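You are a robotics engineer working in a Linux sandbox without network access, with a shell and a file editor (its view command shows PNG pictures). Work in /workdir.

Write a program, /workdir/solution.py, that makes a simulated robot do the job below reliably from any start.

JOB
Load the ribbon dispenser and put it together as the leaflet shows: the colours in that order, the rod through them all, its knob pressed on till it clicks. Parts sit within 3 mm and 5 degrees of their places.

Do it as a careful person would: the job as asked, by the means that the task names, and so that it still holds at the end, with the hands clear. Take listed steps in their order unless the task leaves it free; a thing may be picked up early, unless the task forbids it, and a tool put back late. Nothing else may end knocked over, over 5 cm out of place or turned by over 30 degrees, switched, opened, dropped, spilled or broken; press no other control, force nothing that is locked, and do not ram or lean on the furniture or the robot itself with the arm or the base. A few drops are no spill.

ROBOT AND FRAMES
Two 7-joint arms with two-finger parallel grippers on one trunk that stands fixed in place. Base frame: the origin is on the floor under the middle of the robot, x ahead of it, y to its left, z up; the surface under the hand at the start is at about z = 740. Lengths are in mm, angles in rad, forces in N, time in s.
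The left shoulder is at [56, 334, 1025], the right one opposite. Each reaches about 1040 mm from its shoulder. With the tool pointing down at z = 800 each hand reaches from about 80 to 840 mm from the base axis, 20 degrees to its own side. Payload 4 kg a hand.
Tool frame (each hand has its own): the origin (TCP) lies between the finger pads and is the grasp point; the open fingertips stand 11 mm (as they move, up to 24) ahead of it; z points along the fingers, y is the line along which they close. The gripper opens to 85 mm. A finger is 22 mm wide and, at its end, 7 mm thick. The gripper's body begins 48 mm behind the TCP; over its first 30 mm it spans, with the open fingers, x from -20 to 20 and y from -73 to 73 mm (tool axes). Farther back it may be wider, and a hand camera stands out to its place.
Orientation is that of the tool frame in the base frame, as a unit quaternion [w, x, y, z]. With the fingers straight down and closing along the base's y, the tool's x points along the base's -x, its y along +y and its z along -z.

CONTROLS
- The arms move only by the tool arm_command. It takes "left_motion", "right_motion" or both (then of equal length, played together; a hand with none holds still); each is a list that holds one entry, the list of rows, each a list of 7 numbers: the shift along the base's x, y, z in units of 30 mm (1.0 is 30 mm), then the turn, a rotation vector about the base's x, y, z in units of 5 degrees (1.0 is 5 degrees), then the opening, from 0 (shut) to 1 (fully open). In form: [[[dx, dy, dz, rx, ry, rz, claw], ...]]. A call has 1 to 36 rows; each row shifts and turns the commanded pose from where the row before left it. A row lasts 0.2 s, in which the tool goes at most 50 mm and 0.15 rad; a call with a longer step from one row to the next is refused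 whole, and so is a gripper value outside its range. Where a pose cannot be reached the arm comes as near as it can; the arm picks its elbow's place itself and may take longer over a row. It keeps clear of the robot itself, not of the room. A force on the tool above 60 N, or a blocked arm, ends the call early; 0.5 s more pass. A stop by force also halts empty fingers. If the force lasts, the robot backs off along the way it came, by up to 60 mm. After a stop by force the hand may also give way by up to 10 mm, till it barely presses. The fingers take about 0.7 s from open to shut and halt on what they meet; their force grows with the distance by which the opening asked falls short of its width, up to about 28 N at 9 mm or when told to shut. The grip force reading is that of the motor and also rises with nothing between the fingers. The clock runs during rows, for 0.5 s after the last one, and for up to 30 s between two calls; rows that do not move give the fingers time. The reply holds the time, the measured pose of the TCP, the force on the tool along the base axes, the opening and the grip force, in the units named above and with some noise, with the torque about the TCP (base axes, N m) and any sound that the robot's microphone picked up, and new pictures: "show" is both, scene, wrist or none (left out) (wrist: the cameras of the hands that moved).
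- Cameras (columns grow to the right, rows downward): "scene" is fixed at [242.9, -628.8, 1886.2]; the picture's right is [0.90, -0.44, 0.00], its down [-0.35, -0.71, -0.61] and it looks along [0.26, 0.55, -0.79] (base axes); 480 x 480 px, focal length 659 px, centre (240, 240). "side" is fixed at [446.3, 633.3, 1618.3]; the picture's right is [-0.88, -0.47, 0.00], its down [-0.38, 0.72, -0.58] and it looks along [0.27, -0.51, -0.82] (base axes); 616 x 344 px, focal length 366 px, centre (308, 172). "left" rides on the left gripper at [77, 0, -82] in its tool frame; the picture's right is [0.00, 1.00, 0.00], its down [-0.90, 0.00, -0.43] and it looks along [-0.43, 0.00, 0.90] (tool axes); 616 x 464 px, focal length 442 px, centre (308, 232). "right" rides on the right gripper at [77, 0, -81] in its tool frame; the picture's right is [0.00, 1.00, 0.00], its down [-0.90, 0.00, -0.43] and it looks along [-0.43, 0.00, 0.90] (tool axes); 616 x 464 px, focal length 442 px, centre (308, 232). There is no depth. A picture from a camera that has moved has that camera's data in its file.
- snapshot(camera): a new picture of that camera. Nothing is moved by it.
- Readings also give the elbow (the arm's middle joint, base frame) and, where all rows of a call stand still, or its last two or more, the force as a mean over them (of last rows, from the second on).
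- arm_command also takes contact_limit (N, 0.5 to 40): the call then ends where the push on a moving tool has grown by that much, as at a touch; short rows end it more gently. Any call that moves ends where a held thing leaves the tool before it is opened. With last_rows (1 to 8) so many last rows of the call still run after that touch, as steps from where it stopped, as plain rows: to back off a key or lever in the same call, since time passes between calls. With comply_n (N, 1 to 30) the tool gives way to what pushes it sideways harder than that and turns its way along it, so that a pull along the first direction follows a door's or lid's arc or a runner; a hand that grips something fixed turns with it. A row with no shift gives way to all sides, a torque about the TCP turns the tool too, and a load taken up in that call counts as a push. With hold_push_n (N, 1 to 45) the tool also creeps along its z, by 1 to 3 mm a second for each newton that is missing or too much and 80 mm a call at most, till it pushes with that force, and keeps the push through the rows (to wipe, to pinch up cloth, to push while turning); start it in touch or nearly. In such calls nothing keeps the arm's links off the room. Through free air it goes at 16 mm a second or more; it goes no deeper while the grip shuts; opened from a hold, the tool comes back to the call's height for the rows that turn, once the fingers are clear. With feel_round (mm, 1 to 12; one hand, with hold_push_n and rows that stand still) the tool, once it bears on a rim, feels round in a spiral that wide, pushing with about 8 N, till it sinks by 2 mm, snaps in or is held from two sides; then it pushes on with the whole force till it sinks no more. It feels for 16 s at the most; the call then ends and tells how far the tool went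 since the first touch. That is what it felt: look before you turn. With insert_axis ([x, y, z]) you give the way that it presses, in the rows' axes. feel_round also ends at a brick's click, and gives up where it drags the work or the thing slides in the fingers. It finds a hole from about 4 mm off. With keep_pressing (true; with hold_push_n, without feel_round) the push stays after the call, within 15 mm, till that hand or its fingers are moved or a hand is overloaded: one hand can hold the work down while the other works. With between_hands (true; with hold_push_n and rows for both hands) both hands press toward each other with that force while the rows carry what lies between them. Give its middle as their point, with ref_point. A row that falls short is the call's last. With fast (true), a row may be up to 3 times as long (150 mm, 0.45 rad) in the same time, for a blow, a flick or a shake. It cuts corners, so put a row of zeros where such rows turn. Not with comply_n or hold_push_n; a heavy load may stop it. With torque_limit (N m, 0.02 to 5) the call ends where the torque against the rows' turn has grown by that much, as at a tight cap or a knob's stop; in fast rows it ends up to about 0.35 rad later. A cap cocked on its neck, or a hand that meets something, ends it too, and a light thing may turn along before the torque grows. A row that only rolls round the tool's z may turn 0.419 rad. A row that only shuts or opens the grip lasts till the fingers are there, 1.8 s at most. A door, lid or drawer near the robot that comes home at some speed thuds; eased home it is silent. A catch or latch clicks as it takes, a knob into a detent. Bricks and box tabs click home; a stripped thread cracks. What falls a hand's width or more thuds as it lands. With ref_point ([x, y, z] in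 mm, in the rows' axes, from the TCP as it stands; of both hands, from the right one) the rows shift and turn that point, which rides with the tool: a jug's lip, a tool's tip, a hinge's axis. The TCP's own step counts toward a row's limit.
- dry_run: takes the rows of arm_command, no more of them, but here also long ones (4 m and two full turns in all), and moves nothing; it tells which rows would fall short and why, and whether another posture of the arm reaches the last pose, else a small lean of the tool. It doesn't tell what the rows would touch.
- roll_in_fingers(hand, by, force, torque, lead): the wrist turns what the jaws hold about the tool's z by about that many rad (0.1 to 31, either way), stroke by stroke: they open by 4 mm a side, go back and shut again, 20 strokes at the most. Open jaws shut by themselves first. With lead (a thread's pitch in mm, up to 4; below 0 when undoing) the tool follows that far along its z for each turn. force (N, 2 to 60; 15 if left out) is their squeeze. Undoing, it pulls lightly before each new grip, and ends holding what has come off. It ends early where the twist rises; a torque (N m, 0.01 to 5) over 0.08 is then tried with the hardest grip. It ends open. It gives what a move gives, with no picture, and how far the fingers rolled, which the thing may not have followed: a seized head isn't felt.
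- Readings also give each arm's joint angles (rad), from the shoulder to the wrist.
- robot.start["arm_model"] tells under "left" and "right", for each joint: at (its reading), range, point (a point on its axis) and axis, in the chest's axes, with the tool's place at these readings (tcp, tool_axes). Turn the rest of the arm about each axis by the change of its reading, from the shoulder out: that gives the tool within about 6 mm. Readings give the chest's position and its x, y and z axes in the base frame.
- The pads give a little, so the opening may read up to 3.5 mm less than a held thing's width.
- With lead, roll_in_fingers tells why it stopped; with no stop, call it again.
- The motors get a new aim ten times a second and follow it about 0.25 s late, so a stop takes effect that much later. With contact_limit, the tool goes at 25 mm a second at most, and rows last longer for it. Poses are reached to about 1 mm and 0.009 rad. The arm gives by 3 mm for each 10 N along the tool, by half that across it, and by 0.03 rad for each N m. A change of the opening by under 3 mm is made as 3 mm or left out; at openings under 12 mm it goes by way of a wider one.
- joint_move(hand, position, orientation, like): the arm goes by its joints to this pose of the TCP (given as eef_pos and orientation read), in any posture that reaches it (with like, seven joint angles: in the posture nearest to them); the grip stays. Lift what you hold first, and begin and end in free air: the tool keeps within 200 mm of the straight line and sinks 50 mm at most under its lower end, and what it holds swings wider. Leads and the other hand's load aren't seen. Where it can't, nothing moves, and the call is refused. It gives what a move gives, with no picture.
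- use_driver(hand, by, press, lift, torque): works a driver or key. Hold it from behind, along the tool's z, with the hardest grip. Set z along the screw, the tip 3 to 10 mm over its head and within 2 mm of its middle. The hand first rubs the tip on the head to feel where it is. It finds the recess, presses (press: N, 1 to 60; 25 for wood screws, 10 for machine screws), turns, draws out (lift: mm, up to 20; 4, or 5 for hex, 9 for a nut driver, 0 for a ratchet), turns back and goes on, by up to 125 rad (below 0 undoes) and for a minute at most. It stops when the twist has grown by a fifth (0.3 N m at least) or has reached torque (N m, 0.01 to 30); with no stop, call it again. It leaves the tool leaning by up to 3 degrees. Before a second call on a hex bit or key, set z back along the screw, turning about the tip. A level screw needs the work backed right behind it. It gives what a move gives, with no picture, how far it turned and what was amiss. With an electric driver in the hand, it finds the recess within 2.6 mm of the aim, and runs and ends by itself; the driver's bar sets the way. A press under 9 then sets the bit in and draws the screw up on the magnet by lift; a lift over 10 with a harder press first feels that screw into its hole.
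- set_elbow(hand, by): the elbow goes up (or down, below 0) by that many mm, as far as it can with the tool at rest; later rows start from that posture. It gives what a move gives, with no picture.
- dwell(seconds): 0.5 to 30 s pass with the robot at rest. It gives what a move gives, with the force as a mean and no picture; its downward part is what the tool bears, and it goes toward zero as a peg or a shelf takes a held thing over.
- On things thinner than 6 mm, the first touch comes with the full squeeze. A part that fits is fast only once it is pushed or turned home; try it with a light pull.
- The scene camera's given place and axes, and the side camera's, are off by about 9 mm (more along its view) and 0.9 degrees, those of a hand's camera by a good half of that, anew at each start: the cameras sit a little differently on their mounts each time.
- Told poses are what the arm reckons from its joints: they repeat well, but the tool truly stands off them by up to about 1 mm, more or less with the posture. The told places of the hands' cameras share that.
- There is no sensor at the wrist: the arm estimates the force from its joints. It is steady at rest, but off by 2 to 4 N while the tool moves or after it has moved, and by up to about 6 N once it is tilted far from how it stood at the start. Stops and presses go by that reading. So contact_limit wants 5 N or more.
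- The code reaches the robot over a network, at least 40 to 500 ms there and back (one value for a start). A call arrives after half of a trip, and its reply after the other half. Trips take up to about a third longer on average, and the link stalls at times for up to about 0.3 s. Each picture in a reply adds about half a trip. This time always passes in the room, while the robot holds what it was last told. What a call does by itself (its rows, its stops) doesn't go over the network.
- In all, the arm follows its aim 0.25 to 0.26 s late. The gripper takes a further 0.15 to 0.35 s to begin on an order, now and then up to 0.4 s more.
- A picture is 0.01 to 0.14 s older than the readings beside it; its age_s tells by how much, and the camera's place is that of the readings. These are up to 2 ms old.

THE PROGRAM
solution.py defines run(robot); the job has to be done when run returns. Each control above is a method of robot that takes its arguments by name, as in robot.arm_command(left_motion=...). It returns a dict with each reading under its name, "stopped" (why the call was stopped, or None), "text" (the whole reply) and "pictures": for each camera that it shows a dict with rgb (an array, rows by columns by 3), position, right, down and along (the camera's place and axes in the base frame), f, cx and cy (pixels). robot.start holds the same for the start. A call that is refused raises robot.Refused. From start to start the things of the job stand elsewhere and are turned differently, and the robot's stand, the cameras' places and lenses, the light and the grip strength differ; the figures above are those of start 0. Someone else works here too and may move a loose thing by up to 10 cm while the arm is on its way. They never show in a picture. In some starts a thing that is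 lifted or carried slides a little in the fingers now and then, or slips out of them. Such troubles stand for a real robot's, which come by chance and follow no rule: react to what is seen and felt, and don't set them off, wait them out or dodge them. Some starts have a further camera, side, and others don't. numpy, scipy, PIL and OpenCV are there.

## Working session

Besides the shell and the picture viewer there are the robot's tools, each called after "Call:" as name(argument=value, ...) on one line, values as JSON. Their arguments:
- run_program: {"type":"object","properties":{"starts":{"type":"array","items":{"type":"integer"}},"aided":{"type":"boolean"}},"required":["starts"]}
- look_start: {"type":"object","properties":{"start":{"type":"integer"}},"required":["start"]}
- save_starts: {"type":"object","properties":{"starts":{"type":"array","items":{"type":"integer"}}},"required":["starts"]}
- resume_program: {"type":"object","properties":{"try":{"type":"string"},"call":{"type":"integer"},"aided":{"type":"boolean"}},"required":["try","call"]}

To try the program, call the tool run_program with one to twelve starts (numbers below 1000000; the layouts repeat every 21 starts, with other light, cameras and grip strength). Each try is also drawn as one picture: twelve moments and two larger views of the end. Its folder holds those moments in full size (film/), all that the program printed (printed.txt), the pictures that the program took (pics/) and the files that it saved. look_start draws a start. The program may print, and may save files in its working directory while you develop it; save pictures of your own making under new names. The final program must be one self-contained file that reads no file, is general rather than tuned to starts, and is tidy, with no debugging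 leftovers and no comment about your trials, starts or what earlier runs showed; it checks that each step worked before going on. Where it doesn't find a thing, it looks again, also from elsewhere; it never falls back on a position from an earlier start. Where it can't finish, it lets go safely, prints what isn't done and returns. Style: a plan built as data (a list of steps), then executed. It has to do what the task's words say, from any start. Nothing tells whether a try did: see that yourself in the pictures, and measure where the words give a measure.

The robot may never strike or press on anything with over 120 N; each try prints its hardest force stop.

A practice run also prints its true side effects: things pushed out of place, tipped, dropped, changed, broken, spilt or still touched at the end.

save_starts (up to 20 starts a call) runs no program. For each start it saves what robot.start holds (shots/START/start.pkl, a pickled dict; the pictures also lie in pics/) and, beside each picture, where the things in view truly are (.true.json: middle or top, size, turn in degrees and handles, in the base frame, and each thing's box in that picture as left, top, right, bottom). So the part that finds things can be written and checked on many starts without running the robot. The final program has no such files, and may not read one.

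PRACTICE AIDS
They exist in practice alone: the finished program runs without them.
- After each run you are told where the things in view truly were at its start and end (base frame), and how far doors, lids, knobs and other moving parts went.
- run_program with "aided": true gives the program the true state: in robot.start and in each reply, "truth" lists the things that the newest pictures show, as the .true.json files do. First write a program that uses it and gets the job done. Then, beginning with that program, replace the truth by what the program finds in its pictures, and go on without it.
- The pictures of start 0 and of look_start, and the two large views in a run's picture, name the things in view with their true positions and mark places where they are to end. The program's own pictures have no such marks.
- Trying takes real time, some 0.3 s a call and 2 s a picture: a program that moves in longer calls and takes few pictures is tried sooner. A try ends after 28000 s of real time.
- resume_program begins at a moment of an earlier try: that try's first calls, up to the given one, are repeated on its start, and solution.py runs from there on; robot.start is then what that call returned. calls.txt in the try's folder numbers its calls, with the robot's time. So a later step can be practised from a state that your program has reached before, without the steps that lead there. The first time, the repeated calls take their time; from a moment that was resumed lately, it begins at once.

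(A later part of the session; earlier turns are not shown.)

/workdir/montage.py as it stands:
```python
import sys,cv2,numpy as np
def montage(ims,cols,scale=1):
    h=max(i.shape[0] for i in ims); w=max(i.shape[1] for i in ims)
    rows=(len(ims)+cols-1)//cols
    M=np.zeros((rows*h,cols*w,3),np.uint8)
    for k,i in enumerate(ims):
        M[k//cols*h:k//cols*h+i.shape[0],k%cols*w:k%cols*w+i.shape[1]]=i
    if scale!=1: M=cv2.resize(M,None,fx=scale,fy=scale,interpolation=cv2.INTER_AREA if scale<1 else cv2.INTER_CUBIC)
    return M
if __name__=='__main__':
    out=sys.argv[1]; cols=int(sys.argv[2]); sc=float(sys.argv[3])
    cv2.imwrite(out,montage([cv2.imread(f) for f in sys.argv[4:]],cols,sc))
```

Call:
run_program(starts=[1,3,4,5,6,7], aided=true)

```text
start 1: the program ran to its end; ended at 260 s after 168 calls; force stops 0; side effects: none; picture: runs/006_start1/film.png
truly, at the start (base frame, mm): dispenser frame middle [695.0, -12.0, 782.0], turned -124.0 degrees; ribbon reel middle [717.0, 301.0, 777.0], turned 170.0 degrees; ribbon reel middle [615.0, 253.0, 777.0], turned 170.0 degrees; ribbon reel middle [706.0, 237.0, 777.0], turned 170.0 degrees; ribbon reel middle [638.0, 381.0, 777.0], turned 170.0 degrees; ribbon reel middle [729.0, 365.0, 777.0], turned 170.0 degrees; ribbon reel middle [627.0, 317.0, 777.0], turned 170.0 degrees; back panel middle [799.0, 286.0, 781.0], turned -100.0 degrees; notched guide middle [705.0, -325.0, 766.0], turned -90.0 degrees; reel rod middle [656.0, -325.0, 764.0], turned 0.0 degrees; dispenser lid middle [788.0, -325.0, 773.0], turned -90.0 degrees; end knob middle [605.0, -325.0, 759.0], turned 180.0 degrees; rod board middle [710.0, -325.0, 752.0], turned -90.0 degrees; reel rack middle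 [700.0, 304.0, 752.0], turned -100.0 degrees
truly, at the end (base frame, mm): dispenser frame middle [506.0, 20.0, 782.0], turned -90.0 degrees; ribbon reel middle [507.0, 105.0, 781.0], turned 0.0 degrees; ribbon reel middle [506.0, 71.0, 781.0], turned 180.0 degrees; ribbon reel middle [507.0, 37.0, 781.0], turned 0.0 degrees; ribbon reel middle [505.0, 3.0, 781.0], turned -180.0 degrees; ribbon reel middle [505.0, -31.0, 781.0], turned -180.0 degrees; ribbon reel middle [506.0, -64.0, 781.0], turned -180.0 degrees; back panel middle [797.0, 287.0, 781.0], turned -100.0 degrees; notched guide middle [707.0, -324.0, 766.0], turned -90.0 degrees; reel rod middle [657.0, -326.0, 764.0], turned -180.0 degrees; dispenser lid middle [789.0, -325.0, 773.0], turned -90.0 degrees; end knob middle [607.0, -325.0, 759.0], turned 0.0 degrees; rod board middle [712.0, -325.0, 752.0], turned -90.0 degrees; ribbon dispenser leaflet middle [959.0, -36.0, 873.0], turned -90.0 degrees; reel rack middle [698.0, 304.0, 752.0], turned -100.0 degrees
over2 tcp [707.7 235.7 887.8] o 68.3  | ribbon reel [506  71 781] y-180 t90 
held2 tcp [506.4  37.1 876.2] o 57.3  | ribbon reel [506  36 865] y-53 t90 
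   !! stopped in row 8 (left hand): the force on the tool changed by as much as was asked; the commanded pose now lies on the row's line, as far along as the tool got ["stopped in row 8 (left hand): the force on the tool changed by as much as was asked; the commanded pose now lies on the row's line, as far along as the tool got"]
over3 tcp [638.1 380.5 886.6] o 68.3  | ribbon reel [507  37 781] y0 t90 
held3 tcp [504.6   2.2 875.9] o 57.5  | ribbon reel [505   2 864] y175 t90 
over4 tcp [727.5 364.1 885.8] o 68.3  | ribbon reel [505   3 781] y-180 t90 
held4 tcp [504.6 -31.1 875.8] o 57.3  | ribbon reel [504 -31 865] y-52 t90 
over5 tcp [624.6 317.2 885.1] o 68.3  | ribbon reel [505 -31 781] y-180 t90 
held5 tcp [504.3 -64.9 875.1] o 57.5  | ribbon reel [504 -65 865] y180 t90; back panel [797 287 781] y-100 t0; reel rack [698 304 752] y-100 t0 
reels tcp [503.8 -64.8 889.5] o 68.3  | ribbon reel [506 -64 781] y-180 t90 
over reel rod tcp [ 657.  -445.   863.5] o 36.1  |  
up reel rod tcp [ 656.1 -444.9  842.6] o 21.6  | reel rod [ 655 -325  835] y-1 t90 
held reel rod tcp [ 506.6 -384.8  863.4] o 21.6  | reel rod [ 505 -264  855] y0 t90 
back reel rod tcp [ 657.  -445.3  822.7] o 21.6  | reel rod [ 656 -325  815] y-1 t90 
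over end knob tcp [ 606.  -325.9  858.9] o 36.1  |  
up end knob tcp [ 605.8 -325.2  842.9] o 21.6  | notched guide [ 708 -325  766] y-90 t0; end knob [ 606 -325  827] y179 t90; rod board [ 713 -325  752] y-90 t0 
held end knob tcp [ 455.9 -265.4  862.6] o 21.6  | end knob [ 455 -266  846] y179 t90 
back end knob tcp [ 606.1 -325.5  822.1] o 21.6  | end knob [ 606 -326  806] y178 t90 
over notched guide tcp [ 707.4 -324.9  864.8] o 19.6  | end knob [ 608 -325  759] y0 t90 
up notched guide tcp [ 706.9 -325.5  865.2] o 3.9  | notched guide [ 707 -325  836] y-90 t0 
held notched guide tcp [ 557.5 -266.1  885.6] o 3.9  | notched guide [ 558 -266  856] y-90 t0 
back notched guide tcp [ 707.4 -326.4  845.5] o 3.9  | notched guide [ 707 -326  816] y-90 t0 
over dispenser lid tcp [ 788.6 -325.   872.5] o 40.0  |  
up dispenser lid tcp [ 786.5 -325.8  862.3] o 21.6  | dispenser lid [ 788 -326  843] y-90 t0 
held dispenser lid tcp [ 637.7 -264.9  881.9] o 21.6  | dispenser lid [ 639 -265  863] y-90 t0 
back dispenser lid tcp [ 787.6 -325.   843. ] o 21.6  | dispenser lid [ 789 -325  824] y-90 t0

start 3: the program ran to its end; ended at 329 s after 168 calls; force stops 0; side effects: none; picture: runs/006_start3/film.png
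truly, at the start (base frame, mm): dispenser frame middle [703.0, 107.0, 782.0], turned -71.0 degrees; ribbon reel middle [756.0, 447.0, 777.0], turned -169.0 degrees; ribbon reel middle [679.0, 365.0, 777.0], turned -169.0 degrees; ribbon reel middle [769.0, 383.0, 777.0], turned -169.0 degrees; ribbon reel middle [654.0, 493.0, 777.0], turned -169.0 degrees; ribbon reel middle [744.0, 511.0, 777.0], turned -169.0 degrees; ribbon reel middle [666.0, 429.0, 777.0], turned -169.0 degrees; back panel middle [838.0, 463.0, 781.0], turned -79.0 degrees; notched guide middle [755.0, -175.0, 766.0], turned -90.0 degrees; reel rod middle [706.0, -175.0, 764.0], turned 0.0 degrees; dispenser lid middle [838.0, -175.0, 773.0], turned -90.0 degrees; end knob middle [655.0, -175.0, 759.0], turned 180.0 degrees; rod board middle [760.0, -175.0, 752.0], turned -90.0 degrees
truly, at the end (base frame, mm): dispenser frame middle [702.0, 107.0, 782.0], turned -71.0 degrees; ribbon reel middle [674.0, 188.0, 781.0], turned -161.0 degrees; ribbon reel middle [685.0, 155.0, 781.0], turned -161.0 degrees; ribbon reel middle [696.0, 124.0, 781.0], turned -161.0 degrees; ribbon reel middle [707.0, 91.0, 781.0], turned -161.0 degrees; ribbon reel middle [717.0, 59.0, 781.0], turned -161.0 degrees; ribbon reel middle [732.0, 25.0, 796.0], turned 112.0 degrees; back panel middle [838.0, 463.0, 781.0], turned -79.0 degrees; notched guide middle [751.0, -175.0, 766.0], turned -90.0 degrees; reel rod middle [701.0, -175.0, 764.0], turned 0.0 degrees; dispenser lid middle [834.0, -175.0, 773.0], turned -90.0 degrees; end knob middle [651.0, -175.0, 759.0], turned -180.0 degrees; rod board middle [756.0, -175.0, 752.0], turned -90.0 degrees; ribbon dispenser leaflet middle [1012.0, 169.0, 873.0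], turned -89.0 degrees; reel rack middle [740.0, 444.0, 752.0], turned -79.0 degrees
9 868] y50 t90 
   !! stopped in row 9 (left hand): the force on the tool changed by as much as was asked; the commanded pose now lies on the row's line, as far along as the tool got ["stopped in row 9 (left hand): the force on the tool changed by as much as was asked; the commanded pose now lies on the row's line, as far along as the tool got"]
over5 tcp [666.3 428.  886.8] o 68.4  | ribbon reel [674 188 781] y-161 t90; ribbon reel [707  91 781] y-161 t90; ribbon reel [717  59 781] y-161 t90 
held5 tcp [724.6  55.1 876.5] o 57.8  | ribbon reel [724  56 865] y21 t90 
   !! stopped in row 12 (left hand): the force on the tool changed by as much as was asked; the commanded pose now lies on the row's line, as far along as the tool got ["stopped in row 12 (left hand): the force on the tool changed by as much as was asked; the commanded pose now lies on the row's line, as far along as the tool got"]
reels tcp [726.3  29.6 841. ] o 68.4  | ribbon reel [732  25 796] y112 t103 
over reel rod tcp [ 704.9 -293.9  863.9] o 36.1  |  
up reel rod tcp [ 704.7 -294.6  843.2] o 21.7  | reel rod [ 705 -175  834] y0 t90 
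held reel rod tcp [ 554.1 -234.3  862.9] o 21.7  | reel rod [ 555 -115  854] y0 t90 
back reel rod tcp [ 705.6 -294.6  822.8] o 21.7  | reel rod [ 705 -175  814] y0 t90 
over end knob tcp [ 652.2 -174.7  858.8] o 36.1  |  
up end knob tcp [ 652.1 -175.2  843.8] o 21.7  | notched guide [ 753 -175  766] y-90 t0; reel rod [ 703 -175  764] y0 t90; dispenser lid [ 835 -175  773] y-90 t0; end knob [ 652 -175  827] y177 t90; rod board [ 758 -175  752] y-90 t0 
held end knob tcp [ 502.  -115.5  863.2] o 21.7  | end knob [ 502 -115  847] y179 t90 
back end knob tcp [ 652.3 -175.5  822.6] o 21.7  | end knob [ 652 -175  808] y179 t90 
over notched guide tcp [ 750.9 -175.2  865.2] o 20.5  | end knob [ 653 -175  759] y180 t90 
up notched guide tcp [ 750.7 -174.9  865.1] o 4.2  | notched guide [ 751 -175  836] y-90 t0; reel rod [ 701 -175  764] y0 t90; end knob [ 651 -175  759] y-180 t90; rod board [ 756 -175  752] y-90 t0 
held notched guide tcp [ 602.  -115.5  885.3] o 4.2  | notched guide [ 602 -115  856] y-90 t0 
back notched guide tcp [ 750.9 -175.   846. ] o 4.2  | notched guide [ 751 -175  817] y-90 t0 
over dispenser lid tcp [ 760.1 -175.6  883.6] o 39.9  | notched guide [ 751 -175  766] y-90 t0 
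up dispenser lid tcp [ 767.  -176.   873.2] o 0.0  |  
held dispenser lid tcp [ 680.3 -116.   880.4] o 0.0  |  
back dispenser lid tcp [ 765.9 -151.2  856.6] o 0.0  |

start 4: the program ran to its end; ended at 252 s after 168 calls; force stops 0; side effects: none; picture: runs/006_start4/film.png
truly, at the start (base frame, mm): dispenser frame middle [749.0, 155.0, 782.0], turned -66.0 degrees; ribbon reel middle [741.0, 469.0, 777.0], turned 175.0 degrees; ribbon reel middle [644.0, 412.0, 777.0], turned 175.0 degrees; ribbon reel middle [735.0, 404.0, 777.0], turned 175.0 degrees; ribbon reel middle [655.0, 542.0, 777.0], turned 175.0 degrees; ribbon reel middle [747.0, 533.0, 777.0], turned 175.0 degrees; ribbon reel middle [649.0, 477.0, 777.0], turned 175.0 degrees; back panel middle [824.0, 461.0, 781.0], turned -95.0 degrees; notched guide middle [758.0, -182.0, 766.0], turned -88.0 degrees; reel rod middle [708.0, -183.0, 764.0], turned 2.0 degrees; dispenser lid middle [841.0, -179.0, 773.0], turned -88.0 degrees; end knob middle [657.0, -185.0, 759.0], turned -178.0 degrees; reel rack middle [724.0, 470.0, 752.0], turned -95.0 degrees
truly, at the end (base frame, mm): dispenser frame middle [558.0, 20.0, 782.0], turned -90.0 degrees; ribbon reel middle [558.0, 105.0, 781.0], turned 180.0 degrees; ribbon reel middle [558.0, 71.0, 781.0], turned 0.0 degrees; ribbon reel middle [557.0, 37.0, 781.0], turned 179.0 degrees; ribbon reel middle [557.0, 3.0, 781.0], turned 180.0 degrees; ribbon reel middle [558.0, -30.0, 781.0], turned 0.0 degrees; ribbon reel middle [558.0, -65.0, 781.0], turned 180.0 degrees; back panel middle [822.0, 462.0, 781.0], turned -95.0 degrees; notched guide middle [757.0, -183.0, 766.0], turned -90.0 degrees; reel rod middle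 [740.0, -183.0, 756.0], turned -176.0 degrees; dispenser lid middle [838.0, -183.0, 773.0], turned -90.0 degrees; end knob middle [657.0, -184.0, 759.0], turned 0.0 degrees; rod board middle [762.0, -183.0, 752.0], turned -90.0 degrees; ribbon dispenser leaflet middle [1010.0, 130.0, 873.0], turned -90.0 degrees; reel rack middle [723.0, 470.0, 752.0], turned -95.0 degrees
 o 68.4  | ribbon reel [558  71 781] y-180 t90 
held2 tcp [558.1  35.8 876.2] o 57.2  | ribbon reel [558  37 865] y-96 t90 
over3 tcp [654.3 539.4 886. ] o 68.4  | ribbon reel [557  37 781] y179 t90 
held3 tcp [557.4   1.  875.6] o 57.2  | ribbon reel [557   2 864] y-34 t90 
over4 tcp [745.7 532.3 884.6] o 68.4  | ribbon reel [557   2 781] y180 t90 
held4 tcp [556.8 -33.  874.5] o 57.7  | ribbon reel [557 -31 864] y174 t90 
over5 tcp [648.6 475.2 884.6] o 68.4  | ribbon reel [558 -30 781] y0 t90 
held5 tcp [557.5 -66.7 874.2] o 57.2  | ribbon reel [558 -65 864] y-169 t90; back panel [822 462 781] y-95 t0 
reels tcp [557.8 -66.1 890.8] o 68.4  | ribbon reel [558 -65 781] y180 t90 
over reel rod tcp [ 707.5 -303.3  864.5] o 35.9  |  
up reel rod tcp [ 707.7 -303.4  842.2] o 21.6  | notched guide [ 754 -182  766] y-89 t0; reel rod [ 705 -183  833] y1 t90; dispenser lid [ 837 -180  773] y-89 t0; end knob [ 654 -184  759] y180 t90; rod board [ 759 -182  752] y-89 t0 
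held reel rod tcp [ 556.7 -243.4  862.4] o 21.6  | reel rod [ 555 -123  853] y1 t90 
back reel rod tcp [ 707.6 -303.8  822.7] o 21.6  | reel rod [ 705 -184  813] y1 t90 
over end knob tcp [ 654.7 -184.4  857.9] o 35.9  | reel rod [ 705 -183  764] y1 t90 
up end knob tcp [ 654.2 -183.7  842.4] o 21.6  | reel rod [ 741 -183  756] y-178 t92; dispenser lid [ 838 -183  773] y-90 t0; end knob [ 654 -184  826] y2 t90; rod board [ 762 -183  752] y-90 t0 
held end knob tcp [ 503.9 -124.2  863.1] o 21.6  | end knob [ 503 -125  847] y2 t90 
back end knob tcp [ 654.5 -184.7  821.9] o 21.6  | end knob [ 654 -184  807] y1 t90 
over notched guide tcp [ 757.6 -184.1  865.2] o 19.5  |  
up notched guide tcp [ 757.5 -183.7  865.2] o 3.9  | notched guide [ 757 -183  836] y-90 t0 
held notched guide tcp [ 607.2 -124.1  885.7] o 3.9  | notched guide [ 607 -124  851] y-90 t0 
back notched guide tcp [ 758.1 -183.4  844.5] o 3.9  | notched guide [ 757 -183  810] y-90 t0 
   !! stopped in row 9 (right hand): the force on the tool changed by as much as was asked; the commanded pose now lies on the row's line, as far along as the tool got ["stopped in row 9 (right hand): the force on the tool changed by as much as was asked; the commanded pose now lies on the row's line, as far along as the tool got"]
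over dispenser lid tcp [ 760.7 -184.   884.3] o 40.0  |  
up dispenser lid tcp [ 768.8 -184.8  873.2] o 0.0  |  
held dispenser lid tcp [ 682.2 -123.   882.2] o 0.0  |  
back dispenser lid tcp [ 767.  -157.7  859.7] o 0.0  |

start 5: the program ran to its end; ended at 247 s after 168 calls; force stops 0; side effects: none; picture: runs/006_start5/film.png
truly, at the start (base frame, mm): dispenser frame middle [685.0, 54.0, 782.0], turned -110.0 degrees; ribbon reel middle [745.0, 355.0, 777.0], turned 174.0 degrees; ribbon reel middle [647.0, 300.0, 777.0], turned 174.0 degrees; ribbon reel middle [738.0, 290.0, 777.0], turned 174.0 degrees; ribbon reel middle [661.0, 429.0, 777.0], turned 174.0 degrees; ribbon reel middle [752.0, 419.0, 777.0], turned 174.0 degrees; ribbon reel middle [654.0, 365.0, 777.0], turned 174.0 degrees; back panel middle [828.0, 346.0, 781.0], turned -96.0 degrees; notched guide middle [758.0, -285.0, 766.0], turned -89.0 degrees; reel rod middle [708.0, -286.0, 764.0], turned 1.0 degrees; dispenser lid middle [841.0, -283.0, 773.0], turned -89.0 degrees; end knob middle [658.0, -287.0, 759.0], turned -179.0 degrees; rod board middle [763.0, -285.0, 752.0], turned -89.0 degrees; reel rack middle [728.0, 357.0, 752.0], turned -96.0 degrees
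truly, at the end (base frame, mm): dispenser frame middle [558.0, 20.0, 782.0], turned -90.0 degrees; ribbon reel middle [558.0, 105.0, 781.0], turned 180.0 degrees; ribbon reel middle [558.0, 71.0, 781.0], turned -180.0 degrees; ribbon reel middle [559.0, 38.0, 781.0], turned 180.0 degrees; ribbon reel middle [558.0, 3.0, 781.0], turned -179.0 degrees; ribbon reel middle [559.0, -31.0, 781.0], turned -180.0 degrees; ribbon reel middle [558.0, -65.0, 781.0], turned 180.0 degrees; back panel middle [827.0, 346.0, 781.0], turned -96.0 degrees; notched guide middle [758.0, -285.0, 766.0], turned -90.0 degrees; reel rod middle [708.0, -286.0, 764.0], turned 1.0 degrees; dispenser lid middle [842.0, -284.0, 773.0], turned -89.0 degrees; end knob middle [658.0, -287.0, 759.0], turned -179.0 degrees; rod board middle [763.0, -285.0, 752.0], turned -89.0 degrees; reel rack middle [727.0, 357.0, 752.0], turned -96.0 degrees; ribbon dispenser leaflet middle [1006.0, 89.0, 873.0], turned -90.0 degrees
line, as far along as the tool got ["stopped in row 7 (left hand): the force on the tool changed by as much as was asked; the commanded pose now lies on the row's line, as far along as the tool got"]
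over0 tcp [744.4 354.7 887.1] o 68.4  | dispenser frame [558  20 782] y-90 t0 
held0 tcp [557.3 105.2 876.3] o 57.6  | ribbon reel [557 105 864] y-161 t90 
over1 tcp [647.  299.  885.5] o 68.4  | ribbon reel [558 105 781] y180 t90 
held1 tcp [557.8  70.  876.1] o 57.6  | ribbon reel [558  71 865] y31 t90 
over2 tcp [737.9 290.4 885.7] o 68.4  | ribbon reel [558  71 781] y-180 t90 
held2 tcp [558.1  37.3 876.3] o 57.6  | ribbon reel [558  38 865] y143 t90 
over3 tcp [660.  428.9 884.8] o 68.4  | ribbon reel [558  38 781] y180 t90 
held3 tcp [558.1   2.3 874.9] o 57.6  | ribbon reel [558   3 864] y142 t90 
over4 tcp [751.5 418.6 883.7] o 68.4  | ribbon reel [557   4 781] y-179 t90 
held4 tcp [558.1 -31.5 874.2] o 57.6  | ribbon reel [558 -31 864] y168 t90 
over5 tcp [652.5 363.1 884.3] o 68.4  | ribbon reel [559 -31 781] y-180 t90 
held5 tcp [557.6 -65.2 873.5] o 57.6  | ribbon reel [557 -65 863] y161 t90 
reels tcp [558.1 -64.7 889. ] o 68.0  | ribbon reel [558 -65 781] y180 t90 
over reel rod tcp [ 708.5 -407.5  864.6] o 36.8  |  
up reel rod tcp [ 707.8 -407.2  843. ] o 21.6  | reel rod [ 707 -286  834] y1 t90 
held reel rod tcp [ 557.8 -346.4  863.1] o 21.6  | reel rod [ 557 -226  854] y1 t90 
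back reel rod tcp [ 708.7 -407.9  822.6] o 21.6  | reel rod [ 708 -287  814] y1 t90 
over end knob tcp [ 658.2 -288.   858.8] o 36.0  |  
up end knob tcp [ 657.8 -287.1  842.9] o 22.0  | end knob [ 658 -288  827] y-174 t90 
held end knob tcp [ 507.4 -228.2  863.1] o 22.0  | end knob [ 508 -228  847] y-173 t90 
back end knob tcp [ 658.  -287.1  823.1] o 22.0  | end knob [ 658 -288  807] y-176 t90 
over notched guide tcp [ 759.  -285.2  865.7] o 19.6  |  
up notched guide tcp [ 757.7 -285.4  865.6] o 4.0  | notched guide [ 758 -285  837] y-90 t0 
held notched guide tcp [ 607.7 -224.7  885.3] o 4.0  | notched guide [ 608 -225  856] y-90 t0 
back notched guide tcp [ 757.9 -285.3  845.1] o 4.0  | notched guide [ 758 -286  816] y-90 t0 
over dispenser lid tcp [ 842.4 -283.8  873.4] o 40.0  |  
up dispenser lid tcp [ 835.7 -284.5  861.8] o 21.6  | dispenser lid [ 842 -285  845] y-89 t0 
held dispenser lid tcp [ 686.4 -224.2  881.6] o 21.6  | dispenser lid [ 692 -225  865] y-89 t0 
back dispenser lid tcp [ 836.2 -283.7  843. ] o 21.6  | dispenser lid [ 842 -284  827] y-89 t0

start 6: the program ran to its end; ended at 299 s after 168 calls; force stops 0; side effects: none; picture: runs/006_start6/film.png
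truly, at the start (base frame, mm): dispenser frame middle [649.0, -44.0, 782.0], turned -73.0 degrees; ribbon reel middle [692.0, 226.0, 777.0], turned 178.0 degrees; ribbon reel middle [598.0, 164.0, 777.0], turned 178.0 degrees; ribbon reel middle [690.0, 161.0, 777.0], turned 178.0 degrees; ribbon reel middle [603.0, 294.0, 777.0], turned 178.0 degrees; ribbon reel middle [695.0, 291.0, 777.0], turned 178.0 degrees; ribbon reel middle [600.0, 229.0, 777.0], turned 178.0 degrees; back panel middle [775.0, 222.0, 781.0], turned -92.0 degrees; notched guide middle [709.0, -356.0, 766.0], turned -91.0 degrees; reel rod middle [659.0, -355.0, 764.0], turned -1.0 degrees; dispenser lid middle [792.0, -358.0, 773.0], turned -91.0 degrees; end knob middle [608.0, -354.0, 759.0], turned 179.0 degrees; reel rack middle [675.0, 226.0, 752.0], turned -92.0 degrees; rod board middle [714.0, -357.0, 752.0], turned -91.0 degrees
truly, at the end (base frame, mm): dispenser frame middle [510.0, 18.0, 787.0], turned -90.0 degrees; ribbon reel middle [508.0, 102.0, 788.0], turned 89.0 degrees; ribbon reel middle [508.0, 69.0, 787.0], turned 94.0 degrees; ribbon reel middle [509.0, 34.0, 786.0], turned 131.0 degrees; ribbon reel middle [509.0, 1.0, 785.0], turned 160.0 degrees; ribbon reel middle [509.0, -33.0, 783.0], turned 159.0 degrees; ribbon reel middle [509.0, -67.0, 782.0], turned 160.0 degrees; back panel middle [775.0, 223.0, 781.0], turned -92.0 degrees; notched guide middle [713.0, -355.0, 766.0], turned -90.0 degrees; reel rod middle [659.0, -357.0, 767.0], turned -5.0 degrees; dispenser lid middle [796.0, -356.0, 773.0], turned -90.0 degrees; end knob middle [613.0, -355.0, 759.0], turned 0.0 degrees; rod board middle [718.0, -356.0, 752.0], turned -90.0 degrees; ribbon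 dispenser leaflet middle [960.0, -70.0, 873.0], turned -90.0 degrees; reel rack middle [675.0, 227.0, 752.0], turned -92.0 degrees
76.5] o 57.8  | ribbon reel [505   2 864] y-168 t90 
   !! stopped in row 9 (left hand): the force on the tool changed by as much as was asked; the commanded pose now lies on the row's line, as far along as the tool got ["stopped in row 9 (left hand): the force on the tool changed by as much as was asked; the commanded pose now lies on the row's line, as far along as the tool got"]
over4 tcp [693.5 291.6 886.2] o 68.4  | ribbon reel [506   2 785] y173 t90; ply rack [895 365 547] y-90 t0 
held4 tcp [505.2 -31.2 876.5] o 57.8  | ribbon reel [505 -32 864] y-177 t90 
over5 tcp [599.5 229.8 886.7] o 68.4  | ribbon reel [506 -32 785] y132 t90 
held5 tcp [505.3 -64.2 876.9] o 57.8  | ribbon reel [505 -65 865] y162 t90 
reels tcp [505.4 -65.2 890.6] o 68.4  | ribbon reel [508 102 788] y89 t92; ribbon reel [508  69 787] y94 t92; ribbon reel [509  34 786] y131 t92; ribbon reel [509   1 785] y160 t92; ribbon reel [509 -33 783] y159 t92; ribbon reel [509 -67 782] y160 t92 
over reel rod tcp [ 658.2 -474.9  863.3] o 36.9  |  
up reel rod tcp [ 658.  -474.5  843.6] o 21.7  | reel rod [ 660 -355  835] y-1 t90; end knob [ 610 -355  759] y-1 t90 
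held reel rod tcp [ 508.6 -414.7  862.7] o 21.7  | reel rod [ 510 -296  854] y-1 t90 
back reel rod tcp [ 658.9 -474.9  824. ] o 21.7  | reel rod [ 660 -355  816] y-1 t90 
over end knob tcp [ 610.3 -354.6  859.4] o 36.1  |  
up end knob tcp [ 610.3 -355.1  843.3] o 21.7  | notched guide [ 713 -355  766] y-91 t0; reel rod [ 659 -357  767] y-5 t88; dispenser lid [ 793 -356  773] y-91 t0; end knob [ 610 -355  827] y180 t90; rod board [ 718 -356  752] y-91 t0 
held end knob tcp [ 459.3 -294.8  863.2] o 21.7  | end knob [ 460 -295  847] y180 t90 
back end knob tcp [ 610.8 -355.   822.6] o 21.7  | end knob [ 610 -355  807] y180 t90 
over notched guide tcp [ 713.4 -354.7  865.2] o 19.8  | end knob [ 613 -355  759] y0 t90 
up notched guide tcp [ 713.2 -354.8  865.8] o 4.2  | notched guide [ 713 -355  836] y-90 t0 
held notched guide tcp [ 563.6 -294.6  886.3] o 4.2  | notched guide [ 563 -295  856] y-90 t0 
back notched guide tcp [ 713.9 -354.8  845.7] o 4.2  | notched guide [ 713 -355  816] y-90 t0 
over dispenser lid tcp [ 793.8 -356.   872.7] o 39.9  |  
up dispenser lid tcp [ 790.8 -356.5  861.9] o 21.7  | dispenser lid [ 796 -356  846] y-91 t0 
held dispenser lid tcp [ 642.5 -295.8  883.1] o 21.7  | dispenser lid [ 647 -296  866] y-90 t0 
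back dispenser lid tcp [ 791.5 -356.   843. ] o 21.7  | dispenser lid [ 796 -356  826] y-90 t0

start 7: the program ran to its end; ended at 255 s after 168 calls; force stops 0; side effects: none; picture: runs/006_start7/film.png
truly, at the start (base frame, mm): dispenser frame middle [686.0, 93.0, 782.0], turned -93.0 degrees; ribbon reel middle [694.0, 460.0, 777.0], turned -163.0 degrees; ribbon reel middle [626.0, 371.0, 777.0], turned -163.0 degrees; ribbon reel middle [713.0, 398.0, 777.0], turned -163.0 degrees; ribbon reel middle [587.0, 495.0, 777.0], turned -163.0 degrees; ribbon reel middle [675.0, 522.0, 777.0], turned -163.0 degrees; ribbon reel middle [606.0, 433.0, 777.0], turned -163.0 degrees; back panel middle [773.0, 485.0, 781.0], turned -73.0 degrees; notched guide middle [707.0, -191.0, 766.0], turned -91.0 degrees; reel rod middle [658.0, -190.0, 764.0], turned -1.0 degrees; dispenser lid middle [790.0, -193.0, 773.0], turned -91.0 degrees; end knob middle [607.0, -188.0, 759.0], turned 179.0 degrees; reel rack middle [678.0, 455.0, 752.0], turned -73.0 degrees; rod board middle [712.0, -191.0, 752.0], turned -91.0 degrees
truly, at the end (base frame, mm): dispenser frame middle [507.0, 19.0, 782.0], turned -90.0 degrees; ribbon reel middle [506.0, 104.0, 781.0], turned 177.0 degrees; ribbon reel middle [506.0, 70.0, 781.0], turned -180.0 degrees; ribbon reel middle [506.0, 36.0, 781.0], turned -180.0 degrees; ribbon reel middle [506.0, 3.0, 781.0], turned 0.0 degrees; ribbon reel middle [507.0, -32.0, 781.0], turned 0.0 degrees; ribbon reel middle [507.0, -66.0, 781.0], turned 0.0 degrees; back panel middle [773.0, 484.0, 781.0], turned -73.0 degrees; notched guide middle [708.0, -190.0, 766.0], turned -90.0 degrees; reel rod middle [659.0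, -189.0, 764.0], turned -1.0 degrees; dispenser lid middle [792.0, -191.0, 773.0], turned -91.0 degrees; end knob middle [609.0, -189.0, 759.0], turned -1.0 degrees; rod board middle [713.0, -191.0, 752.0], turned -91.0 degrees; ribbon dispenser leaflet middle [960.0, 130.0, 873.0], turned -90.0 degrees; reel rack middle [677.0, 455.0, 752.0], turned -73.0 degrees
504.8 105.2 876. ] o 57.6  | ribbon reel [505 105 864] y159 t90 
over1 tcp [624.3 371.6 886.1] o 68.4  | ribbon reel [506 105 781] y180 t90 
held1 tcp [505.3  70.5 876.1] o 57.6  | ribbon reel [506  70 865] y176 t90 
over2 tcp [711.  396.7 885.5] o 68.4  | ribbon reel [506  70 781] y-180 t90 
held2 tcp [506.1  35.6 875.6] o 57.1  | ribbon reel [506  36 865] y172 t90 
over3 tcp [585.5 494.1 884.3] o 68.4  | ribbon reel [506  36 781] y-180 t90; reel rack [676 455 752] y-73 t0 
held3 tcp [5.050e+02 2.000e-01 8.739e+02] o 57.1  | ribbon reel [505   1 865] y-170 t90; ribbon reel [673 522 777] y17 t90; ribbon reel [604 432 777] y-163 t90 
over4 tcp [674.5 522.1 886.3] o 68.4  | ribbon reel [506   3 781] y0 t90 
held4 tcp [507.1 -32.3 875.5] o 57.6  | ribbon reel [507 -33 863] y8 t90 
over5 tcp [604.9 433.2 886.1] o 68.4  | ribbon reel [507 -32 781] y0 t90 
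held5 tcp [506.7 -66.1 873.7] o 57.6  | ribbon reel [507 -67 863] y-171 t90 
reels tcp [507.2 -64.8 889.5] o 68.4  | ribbon reel [507 -66 781] y0 t90 
over reel rod tcp [ 657.6 -309.8  863.5] o 36.5  |  
up reel rod tcp [ 657.7 -309.7  843.5] o 21.6  | notched guide [ 709 -191  766] y-91 t0; reel rod [ 660 -189  835] y-2 t90; dispenser lid [ 792 -192  773] y-91 t0; end knob [ 610 -189  759] y-1 t90; rod board [ 714 -191  752] y-91 t0 
held reel rod tcp [ 506.8 -250.   863.3] o 21.6  | reel rod [ 509 -129  855] y-2 t90 
back reel rod tcp [ 657.7 -309.5  822.8] o 21.6  | reel rod [ 659 -189  815] y-3 t90 
over end knob tcp [ 608.8 -187.7  858. ] o 36.0  | reel rod [ 660 -189  764] y-1 t90 
up end knob tcp [ 609.2 -187.5  842.9] o 21.6  | end knob [ 610 -189  828] y-3 t90 
held end knob tcp [ 458.4 -127.7  862.8] o 21.6  | end knob [ 459 -129  847] y-3 t90 
back end knob tcp [ 609.2 -187.7  822.9] o 21.6  | end knob [ 610 -189  808] y0 t90 
over notched guide tcp [ 707.6 -190.1  864.2] o 19.7  |  
up notched guide tcp [ 707.8 -190.8  865. ] o 4.1  | notched guide [ 709 -191  836] y-90 t1 
held notched guide tcp [ 557.6 -129.9  885.4] o 4.1  | notched guide [ 558 -130  856] y-90 t1 
back notched guide tcp [ 707.9 -189.9  845.7] o 4.1  | notched guide [ 709 -190  817] y-90 t1 
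over dispenser lid tcp [ 789.4 -191.5  873.3] o 40.1  |  
up dispenser lid tcp [ 787.1 -191.6  862.5] o 21.6  | dispenser lid [ 792 -192  843] y-91 t0 
held dispenser lid tcp [ 636.2 -131.9  882.8] o 21.6  | dispenser lid [ 641 -132  863] y-91 t0 
back dispenser lid tcp [ 786.9 -191.5  842.3] o 21.6  | dispenser lid [ 792 -191  823] y-91 t0
```

```bash
cd /workdir; head -8 runs/006_start3/printed.txt | cut -c1-260; python3 -c "
import pickle,cv2,numpy as np
from montage import montage
S=pickle.load(open('runs/006_start3/shots.pkl','rb'))
print([(i,s[0]) for i,s in enumerate(S)])
for i in (5,6,38): print(S[i][0],[l for l in S[i][3]['text'].split('\n') if ('right' if i>30 else 'left') in l])
S4=pickle.load(open('runs/006_start4/shots.pkl','rb'))
g=lambda S,n,k=0:[s for s in S if s[0]==n][k][2]['rgb'][...,::-1]
cv2.imwrite('v/a.png',montage([g(S,'carried'),g(S4,'held3'),g(S4,'rack',1),g(S4,'rack',2),g(S4,'over end knob'),g(S4,'up end knob')],3))
"
```

```text
survey tcp [ 600.6 -249.1 1049.9] o 85.1  | reel rack [740 444 752] y-79 t0 
survey tcp [ 600.3  329.9 1050.2] o 85.1  |  
overframe tcp [703.2 108.1 932.5] o 24.3  | ribbon dispenser leaflet [1012  169  873] y-89 t0 
nearframe tcp [702.9 106.9 842.3] o 24.3  |  
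   !! stopped in row 3 (left hand): the held thing left the tool; the commanded pose is now the measured one ['stopped in row 3 (left hand): the held thing left the tool; the commanded pose is now the measured one']
carried tcp [554.4  20.2 813.4] o 0.0  |  
over0 tcp [756.8 445.3 886.4] o 68.4  | ply rack [945 565 547] y-90 t0 
held0 tcp [674.4 186.2 876. ] o 57.8  | ribbon reel [674 187 864] y-165 t90 
[(0, 'survey'), (1, 'survey'), (2, 'board'), (3, 'board'), (4, 'overframe'), (5, 'nearframe'), (6, 'carried'), (7, 'cal'), (8, 'cal'), (9, 'cal'), (10, 'over0'), (11, 'held0'), (12, 'over1'), (13, 'held1'), (14, 'over2'), (15, 'held2'), (16, 'over3'), (17, 'held3'), (18, 'over4'), (19, 'held4'), (20, 'over5'), (21, 'held5'), (22, 'reels'), (23, 'rack'), (24, 'rack'), (25, 'rack'), (26, 'over reel rod'), (27, 'up reel rod'), (28, 'held reel rod'), (29, 'back reel rod'), (30, 'over end knob'), (31, 'up end knob'), (32, 'held end knob'), (33, 'back end knob'), (34, 'over notched guide'), (35, 'up notched guide'), (36, 'held notched guide'), (37, 'back notched guide'), (38, 'over dispenser lid'), (39, 'up dispenser lid'), (40, 'held dispenser lid'), (41, 'back dispenser lid')]
nearframe ['left_eef_pos: [702.9, 106.9, 842.3]', 'left_orientation: [-0.021, 0.978, 0.164, 0.13]', 'left_wrist_force: [0.5, 1.2, -0.3]', 'left_torque: [-0.01, 0.11, -0.01]', 'left_opening: 24.3', 'left_grasp_force: 0.1', 'left_joint angles: [0.463, 0.923, 0.112, 1.1, 0.106, 0.927, -0.792]', 'left_elbow: [363.0, 185.0, 1277.9]', "left joints allow a turn about the tool's z of: [4.363, -2.793]"]
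carried ['left_eef_pos: [554.4, 20.2, 813.4]', 'left_orientation: [0.0, 0.991, -0.001, 0.131]', 'left_wrist_force: [2.6, -0.3, -1.0]', 'left_torque: [0.09, 0.49, -0.18]', 'left_opening: 0.0', 'left_grasp_force: 29.6', 'left_joint angles: [0.682, 0.759, 0.07, 1.576, 0.188, 0.602, -0.78]', 'left_elbow: [287.8, 151.1, 1329.9]', "left joints allow a turn about the tool's z of: [4.538, -3.316]"]
over dispenser lid ['right_eef_pos: [760.1, -175.6, 883.6]', 'right_orientation: [0.01, 0.782, -0.623, 0.015]', 'right_wrist_force: [-0.5, 0.7, -0.5]', 'right_torque: [-0.13, -0.1, 0.08]', 'right_opening: 39.9', 'right_grasp_force: 0.1', 'right_joint angles: [0.234, 1.319, 0.201, 0.04, -0.162, 1.778, -1.564]', 'right_elbow: [458.1, -240.8, 1128.0]', 'right hand out of reach, approached as far as the arm can: row 3 (row 3: joint 4 at its end (1 is at the shoulder); short by 8.0 mm and 0.122 rad)', "right joints allow a turn about the tool's z of: [1.396, -4.538]"]
```

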